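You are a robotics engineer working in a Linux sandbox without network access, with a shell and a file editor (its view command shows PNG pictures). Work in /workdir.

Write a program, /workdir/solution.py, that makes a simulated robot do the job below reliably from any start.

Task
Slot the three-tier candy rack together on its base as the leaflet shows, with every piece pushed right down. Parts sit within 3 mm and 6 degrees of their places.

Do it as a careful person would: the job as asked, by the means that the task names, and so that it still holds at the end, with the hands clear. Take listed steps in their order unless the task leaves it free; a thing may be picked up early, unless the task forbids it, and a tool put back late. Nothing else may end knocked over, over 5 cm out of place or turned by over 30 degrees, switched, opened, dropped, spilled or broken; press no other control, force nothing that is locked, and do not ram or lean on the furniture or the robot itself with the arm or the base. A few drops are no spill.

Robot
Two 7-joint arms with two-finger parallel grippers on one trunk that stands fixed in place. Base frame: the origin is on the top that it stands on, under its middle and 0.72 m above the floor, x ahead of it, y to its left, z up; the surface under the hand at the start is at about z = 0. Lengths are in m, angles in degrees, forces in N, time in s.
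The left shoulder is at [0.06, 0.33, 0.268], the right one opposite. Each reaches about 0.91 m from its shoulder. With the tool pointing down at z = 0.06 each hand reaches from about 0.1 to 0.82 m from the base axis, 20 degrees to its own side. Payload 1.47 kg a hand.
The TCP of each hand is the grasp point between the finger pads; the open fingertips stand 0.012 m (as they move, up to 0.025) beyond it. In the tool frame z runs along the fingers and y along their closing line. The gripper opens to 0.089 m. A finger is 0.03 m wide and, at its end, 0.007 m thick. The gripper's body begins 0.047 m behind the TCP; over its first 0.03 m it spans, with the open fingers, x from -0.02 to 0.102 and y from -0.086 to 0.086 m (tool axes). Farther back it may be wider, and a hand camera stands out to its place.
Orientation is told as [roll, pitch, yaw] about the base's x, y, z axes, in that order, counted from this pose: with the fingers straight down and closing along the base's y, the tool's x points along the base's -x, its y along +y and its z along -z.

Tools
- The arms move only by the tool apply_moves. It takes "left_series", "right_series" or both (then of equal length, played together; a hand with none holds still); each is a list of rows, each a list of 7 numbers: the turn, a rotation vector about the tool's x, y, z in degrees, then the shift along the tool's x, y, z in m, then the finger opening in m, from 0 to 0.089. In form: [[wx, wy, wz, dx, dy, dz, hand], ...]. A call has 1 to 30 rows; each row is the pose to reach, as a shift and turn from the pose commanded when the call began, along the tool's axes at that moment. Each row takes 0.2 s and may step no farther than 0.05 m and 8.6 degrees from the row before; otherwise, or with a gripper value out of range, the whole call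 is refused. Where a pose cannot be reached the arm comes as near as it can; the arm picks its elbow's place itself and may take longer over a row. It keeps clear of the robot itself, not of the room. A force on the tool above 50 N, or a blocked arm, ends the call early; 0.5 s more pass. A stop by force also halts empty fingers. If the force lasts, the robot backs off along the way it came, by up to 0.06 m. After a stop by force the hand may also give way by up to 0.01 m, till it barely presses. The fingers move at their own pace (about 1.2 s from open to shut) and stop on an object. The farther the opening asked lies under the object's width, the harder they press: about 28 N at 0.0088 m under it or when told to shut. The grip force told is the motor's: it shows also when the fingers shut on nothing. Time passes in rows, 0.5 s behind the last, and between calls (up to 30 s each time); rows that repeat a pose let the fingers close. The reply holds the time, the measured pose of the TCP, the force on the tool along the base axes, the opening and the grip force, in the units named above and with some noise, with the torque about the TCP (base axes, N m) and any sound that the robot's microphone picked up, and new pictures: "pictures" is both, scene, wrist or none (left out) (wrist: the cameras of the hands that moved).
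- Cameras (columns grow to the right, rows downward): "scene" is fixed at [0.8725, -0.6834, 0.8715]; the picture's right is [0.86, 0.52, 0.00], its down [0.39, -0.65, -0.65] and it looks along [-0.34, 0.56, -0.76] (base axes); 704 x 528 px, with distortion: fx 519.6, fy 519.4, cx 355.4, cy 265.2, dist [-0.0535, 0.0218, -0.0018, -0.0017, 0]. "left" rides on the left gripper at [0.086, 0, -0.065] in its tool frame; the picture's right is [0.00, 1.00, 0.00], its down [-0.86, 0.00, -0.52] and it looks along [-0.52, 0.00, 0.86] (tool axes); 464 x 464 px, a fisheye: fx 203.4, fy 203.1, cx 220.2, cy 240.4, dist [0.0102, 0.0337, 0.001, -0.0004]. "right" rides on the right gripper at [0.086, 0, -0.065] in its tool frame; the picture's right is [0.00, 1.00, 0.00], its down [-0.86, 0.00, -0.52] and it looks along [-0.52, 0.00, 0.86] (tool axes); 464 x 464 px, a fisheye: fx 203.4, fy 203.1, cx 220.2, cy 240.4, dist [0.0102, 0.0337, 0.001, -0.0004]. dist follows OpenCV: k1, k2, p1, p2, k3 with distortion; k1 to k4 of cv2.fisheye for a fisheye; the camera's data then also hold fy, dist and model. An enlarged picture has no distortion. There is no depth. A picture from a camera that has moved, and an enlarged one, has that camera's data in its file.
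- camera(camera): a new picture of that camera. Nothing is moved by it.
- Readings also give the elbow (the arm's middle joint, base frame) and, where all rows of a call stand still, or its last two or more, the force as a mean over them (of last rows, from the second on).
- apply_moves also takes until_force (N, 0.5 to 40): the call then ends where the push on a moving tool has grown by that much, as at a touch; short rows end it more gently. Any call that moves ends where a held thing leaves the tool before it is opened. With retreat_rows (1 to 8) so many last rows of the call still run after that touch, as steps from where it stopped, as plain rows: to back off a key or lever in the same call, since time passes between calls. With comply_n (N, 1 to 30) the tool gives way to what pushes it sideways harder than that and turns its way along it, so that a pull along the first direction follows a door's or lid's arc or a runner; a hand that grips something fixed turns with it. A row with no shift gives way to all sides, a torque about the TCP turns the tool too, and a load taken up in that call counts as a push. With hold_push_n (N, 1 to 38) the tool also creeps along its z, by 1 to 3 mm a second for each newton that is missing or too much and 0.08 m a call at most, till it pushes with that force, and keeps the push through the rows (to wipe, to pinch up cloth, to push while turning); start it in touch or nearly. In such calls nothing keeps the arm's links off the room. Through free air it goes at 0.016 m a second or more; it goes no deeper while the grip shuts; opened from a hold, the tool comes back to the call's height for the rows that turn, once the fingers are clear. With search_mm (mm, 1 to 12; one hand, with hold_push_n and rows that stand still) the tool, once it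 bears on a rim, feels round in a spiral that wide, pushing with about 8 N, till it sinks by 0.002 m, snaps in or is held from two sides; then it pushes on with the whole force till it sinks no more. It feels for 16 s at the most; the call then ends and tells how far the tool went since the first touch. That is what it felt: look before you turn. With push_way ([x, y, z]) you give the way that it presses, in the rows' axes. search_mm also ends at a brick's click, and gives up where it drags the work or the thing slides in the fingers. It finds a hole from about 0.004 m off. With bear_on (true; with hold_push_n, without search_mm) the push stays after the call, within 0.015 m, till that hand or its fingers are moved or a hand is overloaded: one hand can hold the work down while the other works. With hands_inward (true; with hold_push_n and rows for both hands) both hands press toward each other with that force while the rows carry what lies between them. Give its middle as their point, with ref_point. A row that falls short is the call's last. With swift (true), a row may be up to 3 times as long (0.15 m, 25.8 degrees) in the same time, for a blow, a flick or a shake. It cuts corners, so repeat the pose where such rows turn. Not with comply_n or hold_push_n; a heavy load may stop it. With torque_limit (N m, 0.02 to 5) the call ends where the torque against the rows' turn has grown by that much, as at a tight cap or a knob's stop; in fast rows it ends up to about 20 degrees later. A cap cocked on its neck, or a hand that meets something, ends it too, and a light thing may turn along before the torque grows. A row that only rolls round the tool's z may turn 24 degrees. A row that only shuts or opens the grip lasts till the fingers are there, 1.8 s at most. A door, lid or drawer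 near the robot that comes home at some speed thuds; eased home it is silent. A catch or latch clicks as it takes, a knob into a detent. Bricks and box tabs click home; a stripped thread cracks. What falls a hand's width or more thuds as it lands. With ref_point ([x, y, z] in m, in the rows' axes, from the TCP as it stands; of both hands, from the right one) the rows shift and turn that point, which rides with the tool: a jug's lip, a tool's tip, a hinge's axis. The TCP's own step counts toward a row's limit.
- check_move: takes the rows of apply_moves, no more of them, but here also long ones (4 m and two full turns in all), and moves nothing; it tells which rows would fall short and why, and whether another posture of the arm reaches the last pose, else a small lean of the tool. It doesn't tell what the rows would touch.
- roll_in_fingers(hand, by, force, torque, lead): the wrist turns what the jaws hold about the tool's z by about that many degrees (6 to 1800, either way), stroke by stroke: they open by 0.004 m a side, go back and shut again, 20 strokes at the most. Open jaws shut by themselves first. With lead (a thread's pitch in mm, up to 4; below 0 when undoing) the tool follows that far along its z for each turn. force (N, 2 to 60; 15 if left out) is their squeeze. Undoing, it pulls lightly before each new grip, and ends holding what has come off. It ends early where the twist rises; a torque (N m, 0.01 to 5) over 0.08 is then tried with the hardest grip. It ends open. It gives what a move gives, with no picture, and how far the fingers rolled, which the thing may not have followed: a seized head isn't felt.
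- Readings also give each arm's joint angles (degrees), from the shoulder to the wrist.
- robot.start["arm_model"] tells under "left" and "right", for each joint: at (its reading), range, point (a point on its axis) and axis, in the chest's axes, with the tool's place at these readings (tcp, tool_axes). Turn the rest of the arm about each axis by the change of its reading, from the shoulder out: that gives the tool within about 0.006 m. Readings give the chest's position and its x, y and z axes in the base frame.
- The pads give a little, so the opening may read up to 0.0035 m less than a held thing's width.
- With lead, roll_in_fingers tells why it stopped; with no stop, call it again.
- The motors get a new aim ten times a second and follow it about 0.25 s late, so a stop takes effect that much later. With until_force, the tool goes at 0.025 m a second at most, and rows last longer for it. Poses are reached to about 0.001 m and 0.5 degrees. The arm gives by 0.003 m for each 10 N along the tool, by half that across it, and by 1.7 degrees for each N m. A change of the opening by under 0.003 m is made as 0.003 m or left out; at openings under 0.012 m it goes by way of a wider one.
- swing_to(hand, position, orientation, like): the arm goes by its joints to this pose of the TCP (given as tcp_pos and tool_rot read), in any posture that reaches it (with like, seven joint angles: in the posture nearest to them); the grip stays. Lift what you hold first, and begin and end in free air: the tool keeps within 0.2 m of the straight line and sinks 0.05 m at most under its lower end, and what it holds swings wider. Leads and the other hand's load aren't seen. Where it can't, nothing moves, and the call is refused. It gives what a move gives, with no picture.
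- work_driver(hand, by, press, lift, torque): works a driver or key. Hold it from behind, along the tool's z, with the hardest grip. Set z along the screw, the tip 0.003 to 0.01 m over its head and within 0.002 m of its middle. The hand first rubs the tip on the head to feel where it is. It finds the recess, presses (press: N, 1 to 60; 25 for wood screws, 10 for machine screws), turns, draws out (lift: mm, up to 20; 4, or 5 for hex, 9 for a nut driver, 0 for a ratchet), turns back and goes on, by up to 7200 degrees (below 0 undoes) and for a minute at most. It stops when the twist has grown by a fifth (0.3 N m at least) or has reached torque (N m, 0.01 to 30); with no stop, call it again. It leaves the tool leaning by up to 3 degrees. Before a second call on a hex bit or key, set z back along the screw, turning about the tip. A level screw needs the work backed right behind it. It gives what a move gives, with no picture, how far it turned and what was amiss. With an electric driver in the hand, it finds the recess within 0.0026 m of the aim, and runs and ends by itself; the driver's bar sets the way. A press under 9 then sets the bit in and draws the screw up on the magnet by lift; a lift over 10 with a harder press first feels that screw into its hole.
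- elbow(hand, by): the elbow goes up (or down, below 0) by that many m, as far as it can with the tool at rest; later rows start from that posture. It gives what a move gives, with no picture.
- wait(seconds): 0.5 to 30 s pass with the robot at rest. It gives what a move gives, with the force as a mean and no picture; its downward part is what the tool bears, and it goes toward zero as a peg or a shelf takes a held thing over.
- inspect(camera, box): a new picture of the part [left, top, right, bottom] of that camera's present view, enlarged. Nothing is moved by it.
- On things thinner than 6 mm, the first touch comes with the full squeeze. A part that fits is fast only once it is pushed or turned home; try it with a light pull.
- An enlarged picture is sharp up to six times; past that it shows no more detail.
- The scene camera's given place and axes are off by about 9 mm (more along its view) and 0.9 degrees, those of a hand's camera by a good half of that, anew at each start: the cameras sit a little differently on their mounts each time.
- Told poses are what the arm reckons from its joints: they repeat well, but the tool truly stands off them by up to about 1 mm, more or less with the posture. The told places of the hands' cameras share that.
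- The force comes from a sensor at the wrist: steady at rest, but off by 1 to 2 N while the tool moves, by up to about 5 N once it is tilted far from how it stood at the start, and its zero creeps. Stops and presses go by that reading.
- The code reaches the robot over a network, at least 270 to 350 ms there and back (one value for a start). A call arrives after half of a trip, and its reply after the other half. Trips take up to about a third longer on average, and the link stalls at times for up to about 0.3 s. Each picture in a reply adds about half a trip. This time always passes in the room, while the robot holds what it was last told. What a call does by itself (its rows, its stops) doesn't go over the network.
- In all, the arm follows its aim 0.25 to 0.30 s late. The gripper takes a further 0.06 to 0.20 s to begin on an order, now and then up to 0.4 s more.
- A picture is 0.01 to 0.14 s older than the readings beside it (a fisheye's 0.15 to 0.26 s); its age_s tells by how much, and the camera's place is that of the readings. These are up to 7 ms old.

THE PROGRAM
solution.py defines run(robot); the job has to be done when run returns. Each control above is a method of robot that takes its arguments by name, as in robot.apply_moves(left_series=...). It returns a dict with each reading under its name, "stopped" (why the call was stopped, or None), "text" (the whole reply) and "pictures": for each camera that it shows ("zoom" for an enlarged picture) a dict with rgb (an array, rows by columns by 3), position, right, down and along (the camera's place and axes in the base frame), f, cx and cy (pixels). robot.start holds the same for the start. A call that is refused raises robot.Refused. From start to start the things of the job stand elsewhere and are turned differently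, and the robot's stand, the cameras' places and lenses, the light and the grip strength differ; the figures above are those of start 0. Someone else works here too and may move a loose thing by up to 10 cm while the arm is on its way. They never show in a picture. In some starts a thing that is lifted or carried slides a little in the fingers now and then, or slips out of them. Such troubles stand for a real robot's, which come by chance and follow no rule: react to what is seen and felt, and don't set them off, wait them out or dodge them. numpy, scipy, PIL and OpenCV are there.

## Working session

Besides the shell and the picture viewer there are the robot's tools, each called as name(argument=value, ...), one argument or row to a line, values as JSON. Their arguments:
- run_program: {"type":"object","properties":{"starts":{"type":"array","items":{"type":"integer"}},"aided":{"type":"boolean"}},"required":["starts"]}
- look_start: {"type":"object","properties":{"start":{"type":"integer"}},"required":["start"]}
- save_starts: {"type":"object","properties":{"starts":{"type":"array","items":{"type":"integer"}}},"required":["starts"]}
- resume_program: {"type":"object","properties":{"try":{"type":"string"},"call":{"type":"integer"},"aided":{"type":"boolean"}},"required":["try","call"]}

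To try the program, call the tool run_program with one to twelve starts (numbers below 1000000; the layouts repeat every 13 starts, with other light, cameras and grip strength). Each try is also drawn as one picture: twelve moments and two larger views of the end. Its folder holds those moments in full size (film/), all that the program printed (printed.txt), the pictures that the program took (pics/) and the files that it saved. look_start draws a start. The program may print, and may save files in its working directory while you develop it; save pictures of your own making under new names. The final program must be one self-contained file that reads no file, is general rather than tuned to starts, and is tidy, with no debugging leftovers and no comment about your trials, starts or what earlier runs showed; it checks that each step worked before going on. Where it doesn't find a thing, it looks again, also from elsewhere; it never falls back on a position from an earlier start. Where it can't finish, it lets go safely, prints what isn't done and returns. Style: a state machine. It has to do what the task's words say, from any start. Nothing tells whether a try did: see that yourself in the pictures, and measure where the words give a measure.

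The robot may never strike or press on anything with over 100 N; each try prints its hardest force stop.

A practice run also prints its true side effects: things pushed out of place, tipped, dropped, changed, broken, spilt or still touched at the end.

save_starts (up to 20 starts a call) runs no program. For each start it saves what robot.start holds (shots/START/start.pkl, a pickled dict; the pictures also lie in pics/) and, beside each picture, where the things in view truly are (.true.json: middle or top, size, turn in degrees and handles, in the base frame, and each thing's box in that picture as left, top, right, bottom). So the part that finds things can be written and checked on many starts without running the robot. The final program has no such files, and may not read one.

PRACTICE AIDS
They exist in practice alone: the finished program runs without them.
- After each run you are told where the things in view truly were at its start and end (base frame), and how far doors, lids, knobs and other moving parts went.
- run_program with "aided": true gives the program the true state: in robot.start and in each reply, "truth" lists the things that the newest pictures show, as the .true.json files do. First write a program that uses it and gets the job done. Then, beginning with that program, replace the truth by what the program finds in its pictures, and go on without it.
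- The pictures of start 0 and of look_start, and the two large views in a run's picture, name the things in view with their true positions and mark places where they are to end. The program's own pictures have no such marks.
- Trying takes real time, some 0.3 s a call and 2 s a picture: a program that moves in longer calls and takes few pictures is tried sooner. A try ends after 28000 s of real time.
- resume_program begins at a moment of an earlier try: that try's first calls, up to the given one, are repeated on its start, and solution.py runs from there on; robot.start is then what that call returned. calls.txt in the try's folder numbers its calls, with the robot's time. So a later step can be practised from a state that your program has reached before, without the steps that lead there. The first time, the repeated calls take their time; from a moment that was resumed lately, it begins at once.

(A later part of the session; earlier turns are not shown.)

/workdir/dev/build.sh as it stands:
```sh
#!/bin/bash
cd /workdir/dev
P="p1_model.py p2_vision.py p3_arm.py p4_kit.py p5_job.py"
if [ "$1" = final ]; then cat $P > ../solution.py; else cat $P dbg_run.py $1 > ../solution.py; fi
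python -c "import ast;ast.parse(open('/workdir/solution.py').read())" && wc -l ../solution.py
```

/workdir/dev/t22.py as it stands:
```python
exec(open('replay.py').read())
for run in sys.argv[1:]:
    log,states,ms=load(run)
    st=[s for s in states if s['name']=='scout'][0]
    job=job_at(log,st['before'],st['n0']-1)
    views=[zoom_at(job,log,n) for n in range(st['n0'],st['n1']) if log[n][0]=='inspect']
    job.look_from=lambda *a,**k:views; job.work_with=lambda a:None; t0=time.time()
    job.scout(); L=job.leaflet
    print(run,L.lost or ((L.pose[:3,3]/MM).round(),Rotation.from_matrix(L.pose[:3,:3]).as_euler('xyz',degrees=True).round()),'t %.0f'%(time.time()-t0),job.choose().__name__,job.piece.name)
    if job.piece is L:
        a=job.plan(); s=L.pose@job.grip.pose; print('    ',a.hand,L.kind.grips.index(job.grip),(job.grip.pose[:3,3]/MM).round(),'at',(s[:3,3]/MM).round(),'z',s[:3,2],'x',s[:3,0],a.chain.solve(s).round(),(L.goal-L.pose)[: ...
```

```bash
cd /workdir/dev && cat replay.py; ls /workdir/runs | tail -50 | tr '\n' ' '; (timeout 550 python t22.py $(ls /workdir/runs | grep -E '^02[13]' | tr '\n' ' ' ) 2>&1 | tail -30)
```

```text
# offline helpers: rebuild views from a debug log
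for f in 'p1_model p2_vision p3_arm p4_kit p5_job dbg'.split(): exec(compile(open('/workdir/dev/%s.py'%f).read(),'/workdir/dev/%s.py'%f,'exec'))
class FakeRobot:
    class Refused(Exception): pass
    def __init__(s,start): s.start=start; s.next=None
    def inspect(s,**k): return s.next
OLD2NEW=frame(roll=60.3-90)@frame((0,0.0015,0.1525))
def load(path): return pickle.load(open('/workdir/runs/'+path+'/log.pkl','rb'))
def job_at(log,snap,n):
    job=Job(FakeRobot(log[0][3]))
    for a in job.arms:
        a.rebase(snap['cal'][a.hand][1]); a.mount=snap['cal'][a.hand][0]
        a.read([l[3] for l in log[:n+1] if a.hand+'_tcp_pos' in l[3]][-1]); a.aim=a.pose
        if a.hand==snap['hand']: job.arm=a
    for p,a,b,c in zip(job.pieces,snap['poses'],snap['goals'],snap['done']): p.pose,p.goal,p.done=a,b,c
    p=job.piece=(job.pieces+[job.leaflet])[snap['piece']] if snap['piece'] is not None else None
    job.drift,job.scene.pose=snap['drift'],snap['scene']
    if 'holds' in snap:
        for q,a,b in zip(job.pieces,snap['loose'],snap['lost']): q.loose,q.lost=a,b
        job.way,job.direct=snap['way'],snap['direct']
        if 'leaf' in snap: job.leaflet.pose,job.leaflet.lost,job.leaflet.goal,job.leaflet_home=snap['leaf']
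        elif snap['leaflet'] is not None and abs(snap['leaflet'][1,3])<0.7: job.leaflet.pose,job.leaflet.lost=snap['leaflet']@OLD2NEW,False
        mk=lambda g: None if g is None else Grip(*g)
        job.grip=mk(snap['grip'])
        for a in job.arms: a.grip,a.slip=mk(snap['holds'][a.hand][0]),snap['holds'][a.hand][1].copy(); a.shape=p.shape if p else None
    elif p is not None and snap['grip'] is not None:
        job.grip=job.arm.grip=Grip(snap['grip'],[-EZ],6,8,0,True,False); job.arm.slip=snap['slip'].copy(); job.arm.shape=p.shape
    return job
def state_at(states,n): return [s for s in states if s['n0']<=n<s['n1']][-1]
def wrist_at(job,log,n):
    h=[h for h in log[n][3]['pictures'] if h in('left','right')][0]; a=[a for a in job.arms if a.hand==h][0]; a.read(log[n][3]); return a.view(log[n][3]['pictures'][h])
def zoom_at(job,log,n):
    job.robot.next=log[n][3]
    cam=log[n][2]['camera']
    if cam=='scene':
        for a in job.arms: a.read([l[3] for l in log[:n+1] if a.hand+'_tcp_pos' in l[3]][-1])
        return job.overlook(BASE.points)[0]
    for a in job.arms: a.read([l[3] for l in log[:n+1] if a.hand+'_tcp_pos' in l[3]][-1])
    k=max(i for i in range(n) if cam in (log[i][3].get('pictures') or {})); w=wrist_at(job,log,k); job.arm=[a for a in job.arms if a.hand==cam][0]
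    return job.close_up(w,w.pose[:3,3]+0.3*w.pose[:3,2],0.1)
def remeasure(log,m):
    job=job_at(log,m,m['n']); w=wrist_at(job,log,m['n']); job.robot.next=log[m['n']+1][3]; job.quality=job.measure(w); return job
def shots(run):
    out={}
    for k,d in pickle.load(open('/workdir/runs/%s/shots.pkl'%run,'rb')).items():
        v=View.__new__(View); v.__dict__=d; v.novel=np.ones((*v.image.shape[:2],1),np.float32); v.hiders=[]; out[k]=v
    return out
018_start20 018_start21 018_start22 018_start23 018_start24 018_start25 018_start26 019_start27 019_start28 019_start34 019_start35 020_start27 020_start28 020_start29 020_start30 020_start31 020_start32 020_start47 020_start48 021_start33 021_start36 021_start37 021_start38 021_start60 021_start61 021_start73 022_start39 022_start40 022_start41 022_start42 022_start43 022_start44 022_start45 022_start46 022_start49 022_start50 022_start51 022_start52 023_start43 023_start44 023_start45 023_start46 023_start49 023_start50 023_start53 023_start54 023_start55 023_start56 023_start57 023_start58 021_start33 (array([-339.,  345.,  104.]), array([-29.,  -0.,  88.])) t 22 find left side
021_start36 (array([-271.,  296.,  105.]), array([-30.,  -0.,  91.])) t 19 find left side
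021_start37 (array([-329.,  346.,  103.]), array([-29.,  -0.,  79.])) t 22 find left side
021_start38 (array([-274.,  311.,  105.]), array([-29.,  -0.,  90.])) t 17 find left side
021_start60 (array([-270.,  402.,   84.]), array([-120.,    0., -163.])) t 19 find leaflet
     left 64 [212.   0.  60.] at [-458.  291.   54.] z [0.96 0.29 0.  ] x [ 0.25 -0.83 -0.5 ] [-76.  33.   0. 140.  76.  92.  67.] [-0.17  0.    0.  ]
021_start61 (array([-146.,  519.,  221.]), array([-34.,  34., -98.])) t 21 find leaflet
     left 44 [160.   0. 154.] at [-87. 305. 236.] z [-0.49  0.54 -0.68] x [0.11 0.82 0.56] [ 22.  30.   0.  79. -44.  90.  77.] [-0.2  0.   0. ]
021_start73 (array([-270.,  403.,   84.]), array([-120.,    0., -163.])) t 20 find leaflet
     left 64 [212.   0.  60.] at [-458.  291.   54.] z [0.96 0.29 0.  ] x [ 0.25 -0.83 -0.5 ] [-76.  33.   0. 140.  77.  92.  67.] [-0.17  0.    0.  ]
023_start43 (array([-285.,  346.,  106.]), array([-29.,  -0.,  90.])) t 17 find left side
023_start44 (array([-276.,  357.,  104.]), array([-30.,   0.,  92.])) t 18 find left side
Traceback (most recent call last):
  File "/workdir/dev/t22.py", line 3, in <module>
    log,states,ms=load(run)
                  ~~~~^^^^^
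  File "<string>", line 8, in load
FileNotFoundError: [Errno 2] No such file or directory: '/workdir/runs/023_start45/log.pkl'
```

```bash
cd /workdir/dev && mkdir -p v24 && cp p*.py v24/ && ./build.sh final
```

```text
1906 ../solution.py
```

run_program(
  starts=[100,101,102,103,104,105,106,107,108,109],
)

```text
start 100: the program ran to its end; ended at 972 s after 388 calls; force stops 0; side effects: none; picture: runs/024_start100/film.png
truly, at the start (base frame, m): stepped rack side middle [0.214, -0.15, 0.083], turned 45.0 degrees; stepped rack side middle [0.177, -0.113, 0.083], turned 45.0 degrees; slotted rack shelf middle [0.779, 0.133, 0.029], turned 45.0 degrees; slotted rack shelf middle [0.659, 0.253, 0.029], turned 45.0 degrees; slotted rack shelf middle [0.719, 0.193, 0.029], turned 45.0 degrees; rack lip middle [0.361, -0.297, 0.052], turned 45.0 degrees; rack lip middle [0.324, -0.261, 0.052], turned 45.0 degrees; rack lip middle [0.287, -0.224, 0.052], turned 45.0 degrees; rack header middle [0.251, -0.187, 0.07], turned 45.0 degrees; lane divider middle [0.537, 0.245, 0.033], turned 135.0 degrees; lane divider middle [0.57, 0.278, 0.033], turned 135.0 degrees; lane divider middle [0.603, 0.31, 0.033], turned 135.0 degrees; lane divider middle [0.636, 0.342, 0.033], turned 135.0 degrees; lane divider middle [0.665, 0.37, 0.036], turned 137.0 degrees; candy rack base middle [0.481, 0.006, 0.022], turned 45.0 degrees; rack jig board middle [0.482, 0.006, 0.023], turned 45.0 degrees
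truly, at the end (base frame, m): stepped rack side middle [0.411, -0.064, 0.084], turned 135.0 degrees; stepped rack side middle [0.553, 0.077, 0.084], turned 135.0 degrees; slotted rack shelf middle [0.482, 0.006, 0.109], turned 45.0 degrees; slotted rack shelf middle [0.526, -0.038, 0.084], turned 45.0 degrees; slotted rack shelf middle [0.439, 0.05, 0.134], turned 45.0 degrees; rack lip middle [0.548, -0.059, 0.067], turned 45.0 degrees; rack lip middle [0.504, -0.016, 0.092], turned 45.0 degrees; rack lip middle [0.46, 0.028, 0.117], turned 45.0 degrees; rack header middle [0.416, 0.072, 0.16], turned 45.0 degrees; lane divider middle [0.503, -0.061, 0.097], turned 135.0 degrees; lane divider middle [0.549, -0.015, 0.097], turned 135.0 degrees; lane divider middle [0.459, -0.017, 0.122], turned 135.0 degrees; lane divider middle [0.506, 0.03, 0.122], turned 135.0 degrees; lane divider middle [0.439, 0.05, 0.147], turned 135.0 degrees; candy rack leaflet middle [0.743, 0.461, 0.246], turned -138.0 degrees
The rack is assembled.

start 101: the program ran to its end; ended at 776 s after 317 calls; force stops 0; side effects: none; picture: runs/024_start101/film.png
truly, at the start (base frame, m): stepped rack side middle [0.457, -0.355, 0.083], turned 90.0 degrees; stepped rack side middle [0.405, -0.355, 0.083], turned 90.0 degrees; slotted rack shelf middle [0.656, 0.245, 0.029], turned 90.0 degrees; slotted rack shelf middle [0.486, 0.245, 0.029], turned 90.0 degrees; slotted rack shelf middle [0.571, 0.245, 0.029], turned 90.0 degrees; rack lip middle [0.665, -0.355, 0.052], turned 90.0 degrees; rack lip middle [0.613, -0.355, 0.052], turned 90.0 degrees; rack lip middle [0.561, -0.355, 0.052], turned 90.0 degrees; rack header middle [0.509, -0.355, 0.07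], turned 90.0 degrees; lane divider middle [0.405, 0.153, 0.033], turned 180.0 degrees; lane divider middle [0.405, 0.199, 0.033], turned 180.0 degrees; lane divider middle [0.405, 0.245, 0.033], turned 180.0 degrees; lane divider middle [0.405, 0.291, 0.033], turned 180.0 degrees; lane divider middle [0.405, 0.337, 0.033], turned 180.0 degrees; candy rack leaflet middle [0.244, 0.24, 0.133], turned 91.0 degrees; candy rack base middle [0.535, -0.055, 0.022], turned 90.0 degrees
truly, at the end (base frame, m): stepped rack side middle [0.535, -0.155, 0.084], turned -180.0 degrees; stepped rack side middle [0.535, 0.045, 0.084], turned -180.0 degrees; slotted rack shelf middle [0.535, -0.056, 0.109], turned 90.0 degrees; slotted rack shelf middle [0.597, -0.055, 0.084], turned 90.0 degrees; slotted rack shelf middle [0.473, -0.056, 0.134], turned 90.0 degrees; rack lip middle [0.628, -0.055, 0.067], turned 90.0 degrees; rack lip middle [0.566, -0.055, 0.092], turned 90.0 degrees; rack lip middle [0.504, -0.055, 0.117], turned 90.0 degrees; rack header middle [0.442, -0.056, 0.16], turned 90.0 degrees; lane divider middle [0.597, -0.088, 0.097], turned -180.0 degrees; lane divider middle [0.597, -0.022, 0.097], turned 180.0 degrees; lane divider middle [0.535, -0.089, 0.122], turned -180.0 degrees; lane divider middle [0.535, -0.023, 0.122], turned -180.0 degrees; lane divider middle [0.473, -0.056, 0.147], turned -180.0 degrees; painted trim middle [0.37, 0.76, 0.189], turned -90.0 degrees; routing template middle [0.22, 0.76, 0.189], turned -90.0 degrees
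The rack is assembled.

start 102: the program ran to its end; ended at 780 s after 313 calls; force stops 0; side effects: none; picture: runs/024_start102/film.png
truly, at the start (base frame, m): stepped rack side middle [0.214, -0.15, 0.083], turned 45.0 degrees; stepped rack side middle [0.177, -0.113, 0.083], turned 45.0 degrees; slotted rack shelf middle [0.779, 0.134, 0.029], turned 45.0 degrees; slotted rack shelf middle [0.658, 0.254, 0.029], turned 45.0 degrees; slotted rack shelf middle [0.718, 0.194, 0.029], turned 45.0 degrees; rack lip middle [0.361, -0.297, 0.052], turned 45.0 degrees; rack lip middle [0.324, -0.26, 0.052], turned 45.0 degrees; rack lip middle [0.287, -0.223, 0.052], turned 45.0 degrees; rack header middle [0.25, -0.187, 0.07], turned 45.0 degrees; lane divider middle [0.536, 0.246, 0.033], turned 135.0 degrees; lane divider middle [0.569, 0.279, 0.033], turned 135.0 degrees; lane divider middle [0.601, 0.311, 0.033], turned 135.0 degrees; lane divider middle [0.634, 0.344, 0.033], turned 135.0 degrees; lane divider middle [0.666, 0.376, 0.033], turned 135.0 degrees; candy rack base middle [0.481, 0.007, 0.022], turned 45.0 degrees; rack jig board middle [0.481, 0.007, 0.023], turned 45.0 degrees
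truly, at the end (base frame, m): stepped rack side middle [0.411, -0.064, 0.084], turned 135.0 degrees; stepped rack side middle [0.552, 0.078, 0.084], turned 135.0 degrees; slotted rack shelf middle [0.482, 0.007, 0.109], turned 45.0 degrees; slotted rack shelf middle [0.525, -0.037, 0.084], turned 45.0 degrees; slotted rack shelf middle [0.438, 0.051, 0.134], turned 45.0 degrees; rack lip middle [0.547, -0.059, 0.067], turned 45.0 degrees; rack lip middle [0.503, -0.015, 0.092], turned 45.0 degrees; rack lip middle [0.459, 0.029, 0.117], turned 45.0 degrees; rack header middle [0.416, 0.072, 0.16], turned 45.0 degrees; lane divider middle [0.502, -0.061, 0.097], turned 135.0 degrees; lane divider middle [0.549, -0.014, 0.097], turned 135.0 degrees; lane divider middle [0.458, -0.017, 0.122], turned 135.0 degrees; lane divider middle [0.505, 0.03, 0.122], turned 135.0 degrees; lane divider middle [0.438, 0.051, 0.147], turned 136.0 degrees; candy rack leaflet middle [0.482, 0.501, 0.133], turned 35.0 degrees
The rack is assembled.

start 103: the program ran to its end; ended at 855 s after 355 calls; force stops 0; side effects: none; picture: runs/024_start103/film.png
truly, at the start (base frame, m): stepped rack side middle [0.457, -0.355, 0.083], turned 90.0 degrees; stepped rack side middle [0.405, -0.355, 0.083], turned 90.0 degrees; slotted rack shelf middle [0.656, 0.245, 0.029], turned 90.0 degrees; slotted rack shelf middle [0.486, 0.245, 0.029], turned 90.0 degrees; slotted rack shelf middle [0.571, 0.245, 0.029], turned 90.0 degrees; rack lip middle [0.665, -0.355, 0.052], turned 90.0 degrees; rack lip middle [0.613, -0.355, 0.052], turned 90.0 degrees; rack lip middle [0.561, -0.355, 0.052], turned 90.0 degrees; rack header middle [0.509, -0.355, 0.07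], turned 90.0 degrees; lane divider middle [0.405, 0.153, 0.033], turned 180.0 degrees; lane divider middle [0.405, 0.199, 0.033], turned 180.0 degrees; lane divider middle [0.405, 0.245, 0.033], turned 180.0 degrees; lane divider middle [0.405, 0.291, 0.033], turned 180.0 degrees; lane divider middle [0.405, 0.337, 0.033], turned 180.0 degrees; candy rack leaflet middle [0.241, 0.255, 0.133], turned 90.0 degrees; candy rack base middle [0.535, -0.055, 0.022], turned 90.0 degrees
truly, at the end (base frame, m): stepped rack side middle [0.535, -0.155, 0.084], turned 180.0 degrees; stepped rack side middle [0.535, 0.045, 0.084], turned 180.0 degrees; slotted rack shelf middle [0.535, -0.055, 0.109], turned 90.0 degrees; slotted rack shelf middle [0.597, -0.056, 0.084], turned 90.0 degrees; slotted rack shelf middle [0.473, -0.056, 0.134], turned 90.0 degrees; rack lip middle [0.628, -0.055, 0.067], turned 90.0 degrees; rack lip middle [0.566, -0.055, 0.092], turned 90.0 degrees; rack lip middle [0.504, -0.055, 0.117], turned 90.0 degrees; rack header middle [0.442, -0.055, 0.16], turned 90.0 degrees; lane divider middle [0.597, -0.089, 0.097], turned 180.0 degrees; lane divider middle [0.598, -0.023, 0.097], turned 180.0 degrees; lane divider middle [0.535, -0.088, 0.122], turned 180.0 degrees; lane divider middle [0.536, -0.022, 0.122], turned 180.0 degrees; lane divider middle [0.473, -0.056, 0.147], turned 180.0 degrees; painted trim middle [0.37, 0.76, 0.189], turned -90.0 degrees; routing template middle [0.22, 0.76, 0.189], turned -90.0 degrees
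divider 4: it slipped out of the fingers
The rack is assembled.

start 104: the program ran to its end; ended at 1040 s after 441 calls; force stops 0; side effects: none; picture: runs/024_start104/film.png
truly, at the start (base frame, m): stepped rack side middle [0.457, -0.355, 0.083], turned 90.0 degrees; stepped rack side middle [0.405, -0.355, 0.083], turned 90.0 degrees; slotted rack shelf middle [0.656, 0.245, 0.029], turned 90.0 degrees; slotted rack shelf middle [0.486, 0.245, 0.029], turned 90.0 degrees; slotted rack shelf middle [0.571, 0.245, 0.029], turned 90.0 degrees; rack lip middle [0.665, -0.355, 0.052], turned 90.0 degrees; rack lip middle [0.613, -0.355, 0.052], turned 90.0 degrees; rack lip middle [0.561, -0.355, 0.052], turned 90.0 degrees; rack header middle [0.509, -0.355, 0.07], turned 90.0 degrees; lane divider middle [0.405, 0.153, 0.033], turned 180.0 degrees; lane divider middle [0.405, 0.199, 0.033], turned 180.0 degrees; lane divider middle [0.405, 0.245, 0.033], turned 180.0 degrees; lane divider middle [0.405, 0.291, 0.033], turned 180.0 degrees; lane divider middle [0.405, 0.337, 0.033], turned 180.0 degrees; candy rack leaflet middle [0.249, 0.238, 0.133], turned 90.0 degrees; candy rack base middle [0.535, -0.055, 0.022], turned 90.0 degrees
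truly, at the end (base frame, m): stepped rack side middle [0.535, -0.155, 0.084], turned 180.0 degrees; stepped rack side middle [0.535, 0.045, 0.084], turned 180.0 degrees; slotted rack shelf middle [0.535, -0.055, 0.109], turned 90.0 degrees; slotted rack shelf middle [0.597, -0.055, 0.084], turned 90.0 degrees; slotted rack shelf middle [0.473, -0.055, 0.134], turned 90.0 degrees; rack lip middle [0.628, -0.056, 0.067], turned 90.0 degrees; rack lip middle [0.566, -0.055, 0.092], turned 90.0 degrees; rack lip middle [0.504, -0.056, 0.117], turned 90.0 degrees; rack header middle [0.442, -0.056, 0.16], turned 90.0 degrees; lane divider middle [0.597, -0.088, 0.097], turned 180.0 degrees; lane divider middle [0.597, -0.022, 0.097], turned 180.0 degrees; lane divider middle [0.535, -0.088, 0.122], turned 180.0 degrees; lane divider middle [0.535, -0.022, 0.122], turned 180.0 degrees; lane divider middle [0.473, -0.055, 0.147], turned 180.0 degrees; painted trim middle [0.37, 0.76, 0.189], turned -90.0 degrees; routing template middle [0.22, 0.76, 0.189], turned -90.0 degrees
shelf 3: it slipped out of the fingers
divider 4: it slipped out of the fingers
The rack is assembled.

start 105: the program ran to its end; ended at 946 s after 391 calls; force stops 0; side effects: none; picture: runs/024_start105/film.png
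truly, at the start (base frame, m): stepped rack side middle [0.214, -0.15, 0.083], turned 45.0 degrees; stepped rack side middle [0.177, -0.113, 0.083], turned 45.0 degrees; slotted rack shelf middle [0.779, 0.134, 0.029], turned 45.0 degrees; slotted rack shelf middle [0.658, 0.254, 0.029], turned 45.0 degrees; slotted rack shelf middle [0.718, 0.194, 0.029], turned 45.0 degrees; rack lip middle [0.361, -0.297, 0.052], turned 45.0 degrees; rack lip middle [0.324, -0.26, 0.052], turned 45.0 degrees; rack lip middle [0.287, -0.223, 0.052], turned 45.0 degrees; rack header middle [0.25, -0.187, 0.07], turned 45.0 degrees; lane divider middle [0.536, 0.246, 0.033], turned 135.0 degrees; lane divider middle [0.569, 0.279, 0.033], turned 135.0 degrees; lane divider middle [0.601, 0.311, 0.033], turned 135.0 degrees; lane divider middle [0.634, 0.344, 0.033], turned 135.0 degrees; lane divider middle [0.666, 0.376, 0.033], turned 135.0 degrees; candy rack base middle [0.481, 0.007, 0.022], turned 45.0 degrees; rack jig board middle [0.481, 0.007, 0.023], turned 45.0 degrees
truly, at the end (base frame, m): stepped rack side middle [0.41, -0.063, 0.084], turned 135.0 degrees; stepped rack side middle [0.551, 0.078, 0.084], turned 135.0 degrees; slotted rack shelf middle [0.481, 0.008, 0.109], turned 45.0 degrees; slotted rack shelf middle [0.525, -0.036, 0.084], turned 45.0 degrees; slotted rack shelf middle [0.437, 0.051, 0.134], turned 45.0 degrees; rack lip middle [0.546, -0.058, 0.067], turned 45.0 degrees; rack lip middle [0.503, -0.014, 0.092], turned 45.0 degrees; rack lip middle [0.459, 0.029, 0.117], turned 45.0 degrees; rack header middle [0.415, 0.073, 0.16], turned 45.0 degrees; lane divider middle [0.502, -0.059, 0.097], turned 135.0 degrees; lane divider middle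 [0.548, -0.013, 0.097], turned 135.0 degrees; lane divider middle [0.458, -0.016, 0.122], turned 135.0 degrees; lane divider middle [0.504, 0.031, 0.122], turned 135.0 degrees; lane divider middle [0.437, 0.051, 0.147], turned 135.0 degrees; candy rack leaflet middle [0.534, 0.482, 0.133], turned 48.0 degrees
lip 1: it slipped out of the fingers
divider 4: it slipped out of the fingers
The rack is assembled.

start 106: the program ran to its end; ended at 1296 s after 488 calls; force stops 0; side effects: none; picture: runs/024_start106/film.png
truly, at the start (base frame, m): stepped rack side middle [0.214, -0.15, 0.083], turned 45.0 degrees; stepped rack side middle [0.177, -0.113, 0.083], turned 45.0 degrees; slotted rack shelf middle [0.779, 0.134, 0.029], turned 45.0 degrees; slotted rack shelf middle [0.658, 0.254, 0.029], turned 45.0 degrees; slotted rack shelf middle [0.718, 0.194, 0.029], turned 45.0 degrees; rack lip middle [0.361, -0.297, 0.052], turned 45.0 degrees; rack lip middle [0.324, -0.26, 0.052], turned 45.0 degrees; rack lip middle [0.287, -0.223, 0.052], turned 45.0 degrees; rack header middle [0.25, -0.187, 0.07], turned 45.0 degrees; lane divider middle [0.536, 0.246, 0.033], turned 135.0 degrees; lane divider middle [0.569, 0.279, 0.033], turned 135.0 degrees; lane divider middle [0.601, 0.311, 0.033], turned 135.0 degrees; lane divider middle [0.634, 0.344, 0.033], turned 135.0 degrees; lane divider middle [0.666, 0.376, 0.033], turned 135.0 degrees; candy rack base middle [0.481, 0.007, 0.022], turned 45.0 degrees; candy rack leaflet middle [0.495, 0.484, 0.133], turned 46.0 degrees
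truly, at the end (base frame, m): stepped rack side middle [0.41, -0.063, 0.084], turned 135.0 degrees; stepped rack side middle [0.552, 0.077, 0.084], turned 135.0 degrees; slotted rack shelf middle [0.481, 0.007, 0.109], turned 45.0 degrees; slotted rack shelf middle [0.524, -0.037, 0.084], turned 45.0 degrees; slotted rack shelf middle [0.437, 0.051, 0.134], turned 45.0 degrees; rack lip middle [0.55, -0.055, 0.079], turned 45.0 degrees; rack lip middle [0.503, -0.015, 0.092], turned 45.0 degrees; rack lip middle [0.459, 0.029, 0.117], turned 45.0 degrees; rack header middle [0.415, 0.073, 0.16], turned 45.0 degrees; lane divider middle [0.501, -0.06, 0.097], turned 135.0 degrees; lane divider middle [0.548, -0.014, 0.097], turned 135.0 degrees; lane divider middle [0.457, -0.016, 0.122], turned 135.0 degrees; lane divider middle [0.504, 0.03, 0.122], turned 135.0 degrees; lane divider middle [0.437, 0.051, 0.147], turned 135.0 degrees; candy rack leaflet middle [0.495, 0.484, 0.133], turned 46.0 degrees
shelf 1: it slipped out of the fingers
lip 1: it stops 6 mm above its seat
lip 1: it does not sit in its place
lip 1: it does not sit in its place
lip 1: it stops 7 mm above its seat
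lip 1: it stops 7 mm above its seat
lip 1: it stops 9 mm above its seat
lip 1: it stops 8 mm above its seat
lip 1: it stops 9 mm above its seat
lip 1: it stops 54 mm above its seat
Not done: lip 1

start 107: the program ran to its end; ended at 782 s after 315 calls; force stops 0; side effects: none; picture: runs/024_start107/film.png
truly, at the start (base frame, m): stepped rack side middle [0.457, -0.355, 0.083], turned 90.0 degrees; stepped rack side middle [0.405, -0.355, 0.083], turned 90.0 degrees; slotted rack shelf middle [0.656, 0.245, 0.029], turned 90.0 degrees; slotted rack shelf middle [0.486, 0.245, 0.029], turned 90.0 degrees; slotted rack shelf middle [0.571, 0.245, 0.029], turned 90.0 degrees; rack lip middle [0.665, -0.355, 0.052], turned 90.0 degrees; rack lip middle [0.613, -0.355, 0.052], turned 90.0 degrees; rack lip middle [0.561, -0.355, 0.052], turned 90.0 degrees; rack header middle [0.509, -0.355, 0.07], turned 90.0 degrees; lane divider middle [0.405, 0.153, 0.033], turned 180.0 degrees; lane divider middle [0.405, 0.199, 0.033], turned 180.0 degrees; lane divider middle [0.405, 0.245, 0.033], turned 180.0 degrees; lane divider middle [0.405, 0.291, 0.033], turned 180.0 degrees; lane divider middle [0.405, 0.337, 0.033], turned 180.0 degrees; candy rack leaflet middle [0.227, 0.277, 0.133], turned 88.0 degrees; candy rack base middle [0.535, -0.055, 0.022], turned 90.0 degrees
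truly, at the end (base frame, m): stepped rack side middle [0.535, -0.155, 0.084], turned 180.0 degrees; stepped rack side middle [0.535, 0.045, 0.084], turned 180.0 degrees; slotted rack shelf middle [0.535, -0.056, 0.109], turned 90.0 degrees; slotted rack shelf middle [0.597, -0.055, 0.084], turned 90.0 degrees; slotted rack shelf middle [0.473, -0.056, 0.134], turned 90.0 degrees; rack lip middle [0.628, -0.055, 0.067], turned 90.0 degrees; rack lip middle [0.566, -0.055, 0.092], turned 90.0 degrees; rack lip middle [0.504, -0.055, 0.117], turned 90.0 degrees; rack header middle [0.442, -0.056, 0.16], turned 90.0 degrees; lane divider middle [0.597, -0.088, 0.097], turned -179.0 degrees; lane divider middle [0.597, -0.022, 0.097], turned -180.0 degrees; lane divider middle [0.535, -0.089, 0.122], turned -180.0 degrees; lane divider middle [0.535, -0.023, 0.122], turned -179.0 degrees; lane divider middle [0.473, -0.056, 0.147], turned 180.0 degrees; painted trim middle [0.37, 0.76, 0.189], turned -90.0 degrees; routing template middle [0.22, 0.76, 0.189], turned -90.0 degrees
The rack is assembled.

start 108: the program ran to its end; ended at 744 s after 313 calls; force stops 0; side effects: none; picture: runs/024_start108/film.png
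truly, at the start (base frame, m): stepped rack side middle [0.457, -0.355, 0.083], turned 90.0 degrees; stepped rack side middle [0.405, -0.355, 0.083], turned 90.0 degrees; slotted rack shelf middle [0.656, 0.245, 0.029], turned 90.0 degrees; slotted rack shelf middle [0.486, 0.245, 0.029], turned 90.0 degrees; slotted rack shelf middle [0.571, 0.245, 0.029], turned 90.0 degrees; rack lip middle [0.665, -0.355, 0.052], turned 90.0 degrees; rack lip middle [0.613, -0.355, 0.052], turned 90.0 degrees; rack lip middle [0.561, -0.355, 0.052], turned 90.0 degrees; rack header middle [0.509, -0.355, 0.07], turned 90.0 degrees; lane divider middle [0.405, 0.153, 0.033], turned 180.0 degrees; lane divider middle [0.405, 0.199, 0.033], turned 180.0 degrees; lane divider middle [0.405, 0.245, 0.033], turned 180.0 degrees; lane divider middle [0.405, 0.291, 0.033], turned 180.0 degrees; lane divider middle [0.405, 0.337, 0.033], turned 180.0 degrees; candy rack leaflet middle [0.23, 0.291, 0.133], turned 90.0 degrees; candy rack base middle [0.535, -0.055, 0.022], turned 90.0 degrees
truly, at the end (base frame, m): stepped rack side middle [0.535, -0.155, 0.084], turned -180.0 degrees; stepped rack side middle [0.535, 0.045, 0.084], turned 180.0 degrees; slotted rack shelf middle [0.535, -0.056, 0.109], turned 90.0 degrees; slotted rack shelf middle [0.597, -0.055, 0.084], turned 90.0 degrees; slotted rack shelf middle [0.473, -0.056, 0.134], turned 90.0 degrees; rack lip middle [0.628, -0.055, 0.067], turned 90.0 degrees; rack lip middle [0.566, -0.055, 0.092], turned 90.0 degrees; rack lip middle [0.504, -0.055, 0.117], turned 90.0 degrees; rack header middle [0.442, -0.055, 0.16], turned 90.0 degrees; lane divider middle [0.597, -0.088, 0.097], turned 180.0 degrees; lane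 divider middle [0.597, -0.022, 0.097], turned 180.0 degrees; lane divider middle [0.535, -0.089, 0.122], turned 180.0 degrees; lane divider middle [0.535, -0.023, 0.122], turned 180.0 degrees; lane divider middle [0.473, -0.056, 0.147], turned 180.0 degrees; painted trim middle [0.37, 0.76, 0.189], turned -90.0 degrees; routing template middle [0.22, 0.76, 0.189], turned -90.0 degrees
The rack is assembled.

start 109: the program ran to its end; ended at 1029 s after 428 calls; force stops 0; side effects: none; picture: runs/024_start109/film.png
truly, at the start (base frame, m): stepped rack side middle [0.214, -0.15, 0.083], turned 45.0 degrees; stepped rack side middle [0.177, -0.113, 0.083], turned 45.0 degrees; slotted rack shelf middle [0.779, 0.134, 0.029], turned 45.0 degrees; slotted rack shelf middle [0.658, 0.254, 0.029], turned 45.0 degrees; slotted rack shelf middle [0.718, 0.194, 0.029], turned 45.0 degrees; rack lip middle [0.361, -0.297, 0.052], turned 45.0 degrees; rack lip middle [0.324, -0.26, 0.052], turned 45.0 degrees; rack lip middle [0.287, -0.223, 0.052], turned 45.0 degrees; rack header middle [0.25, -0.187, 0.07], turned 45.0 degrees; lane divider middle [0.536, 0.246, 0.033], turned 135.0 degrees; lane divider middle [0.569, 0.279, 0.033], turned 135.0 degrees; lane divider middle [0.601, 0.311, 0.033], turned 135.0 degrees; lane divider middle [0.634, 0.344, 0.033], turned 135.0 degrees; lane divider middle [0.666, 0.376, 0.033], turned 135.0 degrees; candy rack leaflet middle [0.523, 0.469, 0.133], turned 47.0 degrees; candy rack base middle [0.481, 0.007, 0.022], turned 45.0 degrees
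truly, at the end (base frame, m): stepped rack side middle [0.411, -0.064, 0.084], turned 135.0 degrees; stepped rack side middle [0.551, 0.078, 0.084], turned 135.0 degrees; slotted rack shelf middle [0.481, 0.007, 0.109], turned 45.0 degrees; slotted rack shelf middle [0.525, -0.037, 0.084], turned 45.0 degrees; slotted rack shelf middle [0.437, 0.051, 0.134], turned 45.0 degrees; rack lip middle [0.547, -0.058, 0.067], turned 45.0 degrees; rack lip middle [0.503, -0.015, 0.092], turned 45.0 degrees; rack lip middle [0.459, 0.029, 0.117], turned 45.0 degrees; rack header middle [0.286, 0.167, 0.003], turned 46.0 degrees; lane divider middle [0.536, 0.246, 0.033], turned 135.0 degrees; lane divider middle [0.569, 0.279, 0.033], turned 135.0 degrees; lane divider middle [0.601, 0.311, 0.033], turned 135.0 degrees; lane divider middle [0.634, 0.344, 0.033], turned 135.0 degrees; lane divider middle [0.666, 0.376, 0.033], turned 135.0 degrees; candy rack leaflet middle [0.523, 0.469, 0.133], turned 47.0 degrees
The scene camera does not show the base clearly; going on with the hands' cameras alone.
lip 1: it stops 51 mm above its seat
lip 2: it stops 51 mm above its seat
lip 2: it stops 50 mm above its seat
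lip 2: it stops 51 mm above its seat
header: it stops 27 mm above its seat
header: it stops 27 mm above its seat
header: it stops 27 mm above its seat
header: it stops 27 mm above its seat
header: it stops 27 mm above its seat
header: it stops 27 mm above its seat
header: it stops 27 mm above its seat
header: it stops 27 mm above its seat
header: it stops 27 mm above its seat
lip 2: it does not sit in its place
lip 2: it is not where it was
lip 2: it does not sit in its place
lip 2: it does not sit in its place
Not done: header, divider 1, divider 2, divider 3, divider 4, divider 5
```

View /workdir/runs/024_start106/film.png

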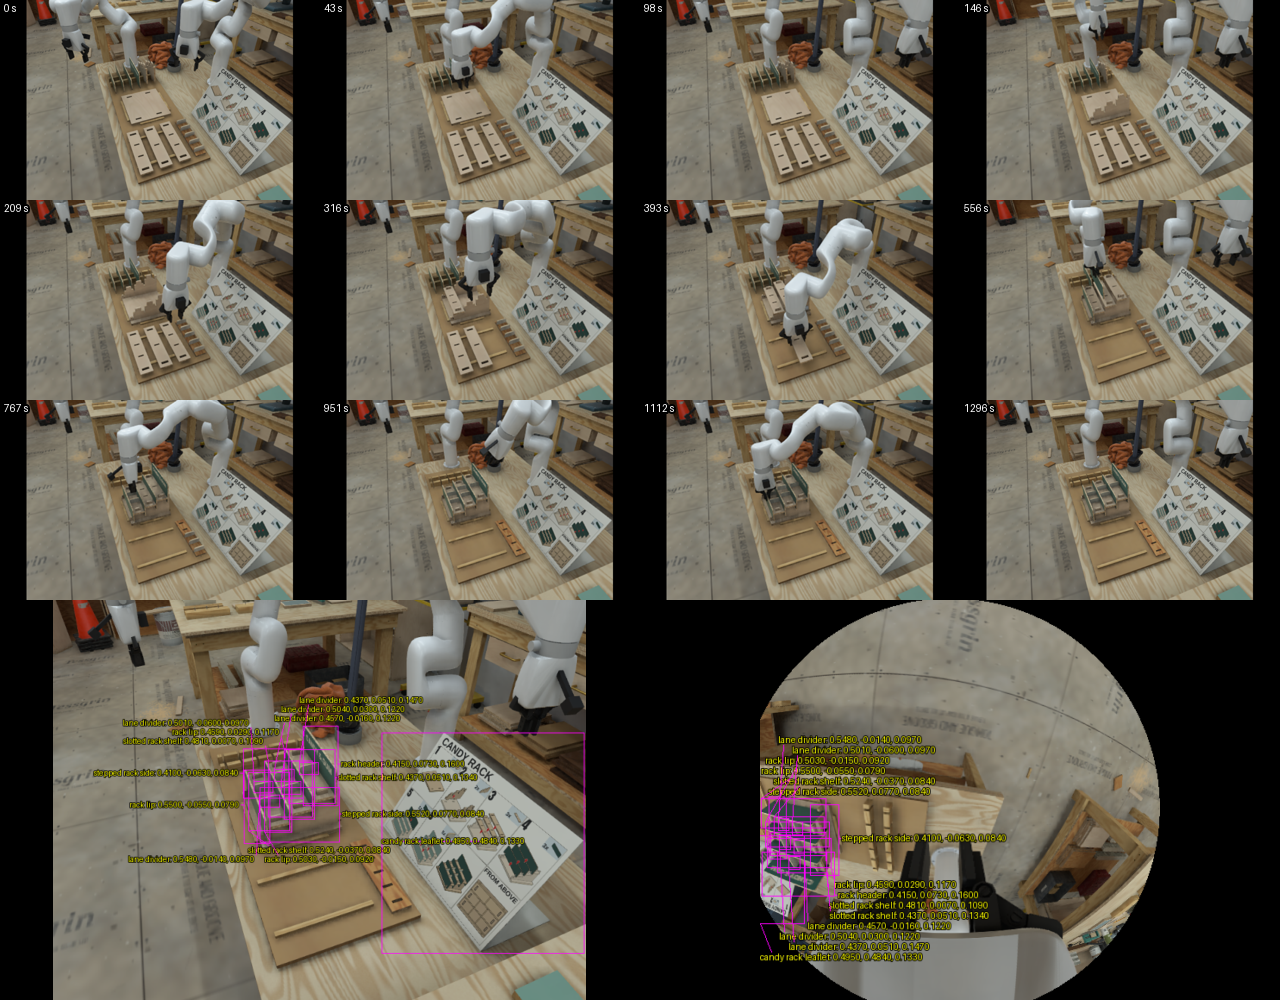

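```bash
cd /workdir/runs; ls 024_start106 024_start109; ls 024_start106/pics | wc -l; head -c 1500 024_start106/calls.txt; cat /workdir/dev/dbg.py; cat /workdir/dev/t28.py
```

```text
024_start106:
calls.txt
film
film.png
pics
printed.txt
solution.py

024_start109:
calls.txt
film
film.png
pics
printed.txt
solution.py
460
1 4.2 s apply_moves
2 8.2 s swing_to
3 9.6 s apply_moves
4 14.3 s swing_to
5 16.2 s apply_moves
6 18.9 s apply_moves
7 22.9 s apply_moves
8 26.8 s apply_moves
9 29.5 s apply_moves
10 32.5 s apply_moves
11 35.5 s swing_to
12 38.4 s swing_to
13 40.3 s apply_moves
14 43.0 s apply_moves
15 47.0 s apply_moves
16 51.0 s apply_moves
17 53.7 s apply_moves
18 56.8 s apply_moves
19 59.2 s swing_to
20 59.8 s inspect
21 63.5 s swing_to
22 65.0 s apply_moves
23 65.6 s inspect
24 67.5 s swing_to
25 68.6 s apply_moves
26 69.2 s inspect
27 71.6 s swing_to
28 72.8 s apply_moves
29 73.3 s inspect
30 75.0 s swing_to
31 76.2 s apply_moves
32 76.8 s inspect
33 98.2 s swing_to
34 101.3 s swing_to
35 103.1 s apply_moves
36 105.6 s apply_moves
37 109.9 s apply_moves
38 111.6 s apply_moves
39 114.2 s apply_moves
40 116.1 s apply_moves
41 120.5 s apply_moves
42 121.2 s inspect
43 126.1 s apply_moves
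44 128.2 s apply_moves
45 128.7 s inspect
46 131.9 s apply_moves
47 135.5 s apply_moves
48 137.1 s apply_moves
49 139.4 s apply_moves
50 140.0 s inspect
51 142.4 s apply_moves
52 145.6 s swing_to
53 147.3 s apply_moves
54 149.8 s apply_moves
55 154.0 s apply_moves
56 155.8 s apply_moves
57 158.3 s apply_moves
58 160.1 s apply_moves
59 164.4 s apply_moves
60 165.0 s inspect
61 169.7 s apply_moves
62 171.7 s apply_moves
63 172.3 s inspect
64 175.6 s apply_moves
65 178.9 s apply_moves
66 180.4 s apply_moves
67 182.6 s apply_moves
68 183.2 s inspect
69 185.6 s apply_moves
70 188.6 s swing_to
71 192.2 s swing_timport pickle, glob, sys, time
from PIL import Image, ImageDraw
np.set_printoptions(precision=2,suppress=True,linewidth=170)
def mont(ims,cols,out='/tmp/m.png'):
    ims=[i if isinstance(i,Image.Image) else Image.fromarray(i) for i in ims]
    w=max(i.width for i in ims); h=max(i.height for i in ims)
    W=Image.new('RGB',(w*cols,h*((len(ims)+cols-1)//cols)))
    for j,i in enumerate(ims): W.paste(i,(w*(j%cols),h*(j//cols)))
    W.save(out)
def draw(ss,x,k=2,crop=None,text=''):
    v=ss[0].view
    im=Image.fromarray(cv2.resize(v.data['rgb'],None,fx=k,fy=k,interpolation=cv2.INTER_CUBIC)); d=ImageDraw.Draw(im)
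    for s in ss:
        if s.view is not v: continue
        s.choose(x); s.search(1.5)
        if not len(s.points): continue
        ok=(s.weight>0.15*s.share)&(np.abs(s.misses(x))<0.8)
        for p,o in zip((s.pixels+.5)*k-.5,ok): d.rectangle([p[0]-.4,p[1]-.4,p[0]+.6,p[1]+.6],fill=(0,255,255) if o else (255,0,0))
    if crop: im=im.crop([c*k for c in crop])
    ImageDraw.Draw(im).text((3,3),text,fill='yellow')
    return im
def toolpose(r,h):
    a=r[h+'_tool_rot']; return tool(r[h+'_tcp_pos'],0)*1 if 0 else frame(r[h+'_tcp_pos'],a[2],a[1],a[0])@POINTING_DOWN
def load8(path='../runs/008_start0/log.pkl'):
    L=pickle.load(open(path,'rb')); out=[]; st={}
    for t,r in L:
        st.update({k:v for k,v in r.items() if k!='pictures'})
        if r.get('pictures'):
            h,p=list(r['pictures'].items())[0]; v=View(p); v.tag=t; v.hand=h; v.tool=toolpose(st,h); v.gap=st[h+'_finger_gap']; v.hiders=[(v.tool,gripper_boxes(v.gap))]; v.truth=st.get('truth'); out.append(v)
    return out
MOUNT=np.eye(4); _a=np.radians(31.2)
MOUNT[:3,:3]=np.array([[0,1,0],[-np.cos(_a),0,-np.sin(_a)],[-np.sin(_a),0,np.cos(_a)]]).T; MOUNT[:3,3]=(0.086,0,-0.065)
def P(u,v,z,yaw): return frame((u*MM,v*MM,z*MM),yaw)
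def load8c():
    V=load8(); cal=pickle.load(open('cal8.pkl','rb')); J0=frame((0.535,-0.055,0.029))
    for v in V:
        x,off=cal[v.hand]; v.told[:3,3]-=off; v.pose=v.told@nudge(x[:6]); v.J=J0@nudge(x[6:]); v.tool=v.told@inverse(MOUNT); v.hiders=[(v.tool,gripper_boxes(v.gap))]
    return V
def wire(im,view,pose,boxes,k=1,col='red'):
    d=ImageDraw.Draw(im)
    for b in boxes:
        for ax in range(3):
            for i in (0,1):
                for j in (0,1):
                    o=[a for a in range(3) if a!=ax]; p=np.zeros((12,3)); p[:,ax]=np.linspace(b[0,ax],b[1,ax],12); p[:,o[0]]=b[i,o[0]]; p[:,o[1]]=b[j,o[1]]
                    q=carry(inverse(view.pose)@pose,p)
                    if (q[:,2]>0.005).all(): d.line([tuple(x) for x in (view.project(q)+.5)*k-.5],fill=col)
    return im
def big(view,k=1): return Image.fromarray(cv2.resize(view.data['rgb'],None,fx=k,fy=k,interpolation=cv2.INTER_CUBIC))
def ortho(v,z,xr,yr,s=2.0,st=20):
    X,Y=np.meshgrid(np.arange(*xr,1/s),np.arange(*yr,1/s)); P=np.dstack([X,Y,0*X+z])*MM
    im=Image.fromarray(cv2.remap(v.data['rgb'],v.project(carry(inverse(v.pose),P)).astype(np.float32),None,cv2.INTER_CUBIC)); d=ImageDraw.Draw(im)
    for t in range(-1000,1000,st):
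        x=(t-xr[0])*s; y=(t-yr[0])*s
        d.text((x+2,2),str(t),fill='blue'); d.text((2,y),str(t),fill='blue')
        for t2 in range(-1000,1000,st): y2=(t2-yr[0])*s; d.rectangle([x-1,y2-1,x,y2],fill='blue')
    return im
exec(open('replay.py').read())
def show(run,ns):
    log,states,ms=load(run)
    for n in ns:
        name,tag,kw,r=log[n]; h=kw.get('hand') or ('left' if 'left_series' in kw else 'right')
        st=state_at(states,n); o=st['cal'][h][1]
        rows=kw.get(h+'_series')
        print(n,name,tag,h,'rows',len(rows) if rows else '', np.round(rows[-1],3) if rows else '',{k:v for k,v in kw.items() if 'series' not in k and k not in('pictures','hand','position','orientation','like')})
        if h+'_tcp_pos' in r: print('     ->',(carry(inverse(o),r[h+'_tcp_pos'])/MM).round(1),r[h+'_tool_rot'],'F',r[h+'_force'],'q',np.round(r[h+'_joint angles']),r['stopped'],'|',' '.join(l for l in r['text'].split('\n') if ':' not in l[:22])[:160])
if __name__=='__main__': show(sys.argv[1],range(int(sys.argv[2]),int(sys.argv[3])))
```

```bash
cd /workdir/dev && ./build.sh
```

```text
2044 ../solution.py
```

run_program(
  starts=[106,109],
  aided=true,
)

```text
start 106: the program ran to its end; ended at 1190 s after 473 calls; force stops 0; side effects: none; picture: runs/025_start106/film.png
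truly, at the start (base frame, m): stepped rack side middle [0.214, -0.15, 0.083], turned 45.0 degrees; stepped rack side middle [0.177, -0.113, 0.083], turned 45.0 degrees; slotted rack shelf middle [0.779, 0.134, 0.029], turned 45.0 degrees; slotted rack shelf middle [0.658, 0.254, 0.029], turned 45.0 degrees; slotted rack shelf middle [0.718, 0.194, 0.029], turned 45.0 degrees; rack lip middle [0.361, -0.297, 0.052], turned 45.0 degrees; rack lip middle [0.324, -0.26, 0.052], turned 45.0 degrees; rack lip middle [0.287, -0.223, 0.052], turned 45.0 degrees; rack header middle [0.25, -0.187, 0.07], turned 45.0 degrees; lane divider middle [0.536, 0.246, 0.033], turned 135.0 degrees; lane divider middle [0.569, 0.279, 0.033], turned 135.0 degrees; lane divider middle [0.601, 0.311, 0.033], turned 135.0 degrees; lane divider middle [0.634, 0.344, 0.033], turned 135.0 degrees; lane divider middle [0.666, 0.376, 0.033], turned 135.0 degrees; candy rack base middle [0.481, 0.007, 0.022], turned 45.0 degrees; candy rack leaflet middle [0.495, 0.484, 0.133], turned 46.0 degrees
truly, at the end (base frame, m): stepped rack side middle [0.41, -0.063, 0.084], turned 135.0 degrees; stepped rack side middle [0.551, 0.079, 0.084], turned 135.0 degrees; slotted rack shelf middle [0.48, 0.008, 0.109], turned 45.0 degrees; slotted rack shelf middle [0.524, -0.035, 0.084], turned 45.0 degrees; slotted rack shelf middle [0.437, 0.052, 0.134], turned 45.0 degrees; rack lip middle [0.546, -0.058, 0.067], turned 45.0 degrees; rack lip middle [0.502, -0.014, 0.092], turned 45.0 degrees; rack lip middle [0.458, 0.03, 0.117], turned 45.0 degrees; rack header middle [0.414, 0.074, 0.16], turned 45.0 degrees; lane divider middle [0.501, -0.059, 0.097], turned 135.0 degrees; lane divider middle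 [0.547, -0.012, 0.097], turned 135.0 degrees; lane divider middle [0.457, -0.015, 0.122], turned 135.0 degrees; lane divider middle [0.503, 0.032, 0.122], turned 134.0 degrees; lane divider middle [0.437, 0.052, 0.147], turned 135.0 degrees; candy rack leaflet middle [0.495, 0.484, 0.133], turned 46.0 degrees
lip 1: it stops 7 mm above its seat
header: it stops 14 mm above its seat
header: it meets the rack on its way down
header: it meets the rack on its way down
divider 5: it slipped out of the fingers
   MOVED 351 search divider 5 lane divider to [-128.4  370.    -2. ] 186 90 by 23
351 search divider 5 1042.7 l [-128.3  379.1   -2.6] [90.  1.  6.] loose true-est [-1.  -0.2  0.6] tilt 90 cpu 54.0
divider 5: it is caught on something
   MOVED 423 find divider 5 lane divider to [-131.9  369.3   -2. ] 185 90 by 4
435 hand_over divider 5 1117.9 r [-72.4 -73.3 317.9] [44.  1. 44.] loose true-est [ 1.   0.1 -4.3] tilt 47 grip 7 w6 direct cpu 0.5
The rack is assembled.
TRUE worst 2.5 mm, tilt 0, clock 1188

start 109: the program ran to its end; ended at 705 s after 276 calls; force stops 0; side effects: none; picture: runs/025_start109/film.png
truly, at the start (base frame, m): stepped rack side middle [0.214, -0.15, 0.083], turned 45.0 degrees; stepped rack side middle [0.177, -0.113, 0.083], turned 45.0 degrees; slotted rack shelf middle [0.779, 0.134, 0.029], turned 45.0 degrees; slotted rack shelf middle [0.658, 0.254, 0.029], turned 45.0 degrees; slotted rack shelf middle [0.718, 0.194, 0.029], turned 45.0 degrees; rack lip middle [0.361, -0.297, 0.052], turned 45.0 degrees; rack lip middle [0.324, -0.26, 0.052], turned 45.0 degrees; rack lip middle [0.287, -0.223, 0.052], turned 45.0 degrees; rack header middle [0.25, -0.187, 0.07], turned 45.0 degrees; lane divider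 middle [0.536, 0.246, 0.033], turned 135.0 degrees; lane divider middle [0.569, 0.279, 0.033], turned 135.0 degrees; lane divider middle [0.601, 0.311, 0.033], turned 135.0 degrees; lane divider middle [0.634, 0.344, 0.033], turned 135.0 degrees; lane divider middle [0.666, 0.376, 0.033], turned 135.0 degrees; candy rack leaflet middle [0.523, 0.469, 0.133], turned 47.0 degrees; candy rack base middle [0.481, 0.007, 0.022], turned 45.0 degrees
truly, at the end (base frame, m): stepped rack side middle [0.411, -0.064, 0.084], turned 135.0 degrees; stepped rack side middle [0.552, 0.077, 0.084], turned 135.0 degrees; slotted rack shelf middle [0.481, 0.007, 0.109], turned 45.0 degrees; slotted rack shelf middle [0.525, -0.037, 0.084], turned 45.0 degrees; slotted rack shelf middle [0.437, 0.051, 0.134], turned 45.0 degrees; rack lip middle [0.547, -0.059, 0.067], turned 45.0 degrees; rack lip middle [0.503, -0.015, 0.092], turned 45.0 degrees; rack lip middle [0.459, 0.028, 0.117], turned 45.0 degrees; rack header middle [0.303, 0.183, 0.003], turned 47.0 degrees; lane divider middle [0.536, 0.246, 0.033], turned 135.0 degrees; lane divider middle [0.569, 0.279, 0.033], turned 135.0 degrees; lane divider middle [0.601, 0.311, 0.033], turned 135.0 degrees; lane divider middle [0.634, 0.344, 0.033], turned 135.0 degrees; lane divider middle [0.666, 0.376, 0.033], turned 135.0 degrees; candy rack leaflet middle [0.523, 0.469, 0.133], turned 47.0 degrees
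The scene camera does not show the base clearly; going on with the hands' cameras alone.
lip 2: it stops 51 mm above its seat
header: it stops 27 mm above its seat
header: it stops 27 mm above its seat
header: it stops 27 mm above its seat
header: it stops 27 mm above its seat
header: it stops 27 mm above its seat
header: it stops 27 mm above its seat
header: it stops 27 mm above its seat
header: it stops 26 mm above its seat
header: it stops 27 mm above its seat
   MOVED 264 inspect  rack header to [-247.2   -2.   -23. ] 91 92 by 377
   MOVED 265 inspect  rack header to [-250.7   -1.3  -26. ] 92 90 by 5
Not done: header, divider 1, divider 2, divider 3, divider 4, divider 5
```

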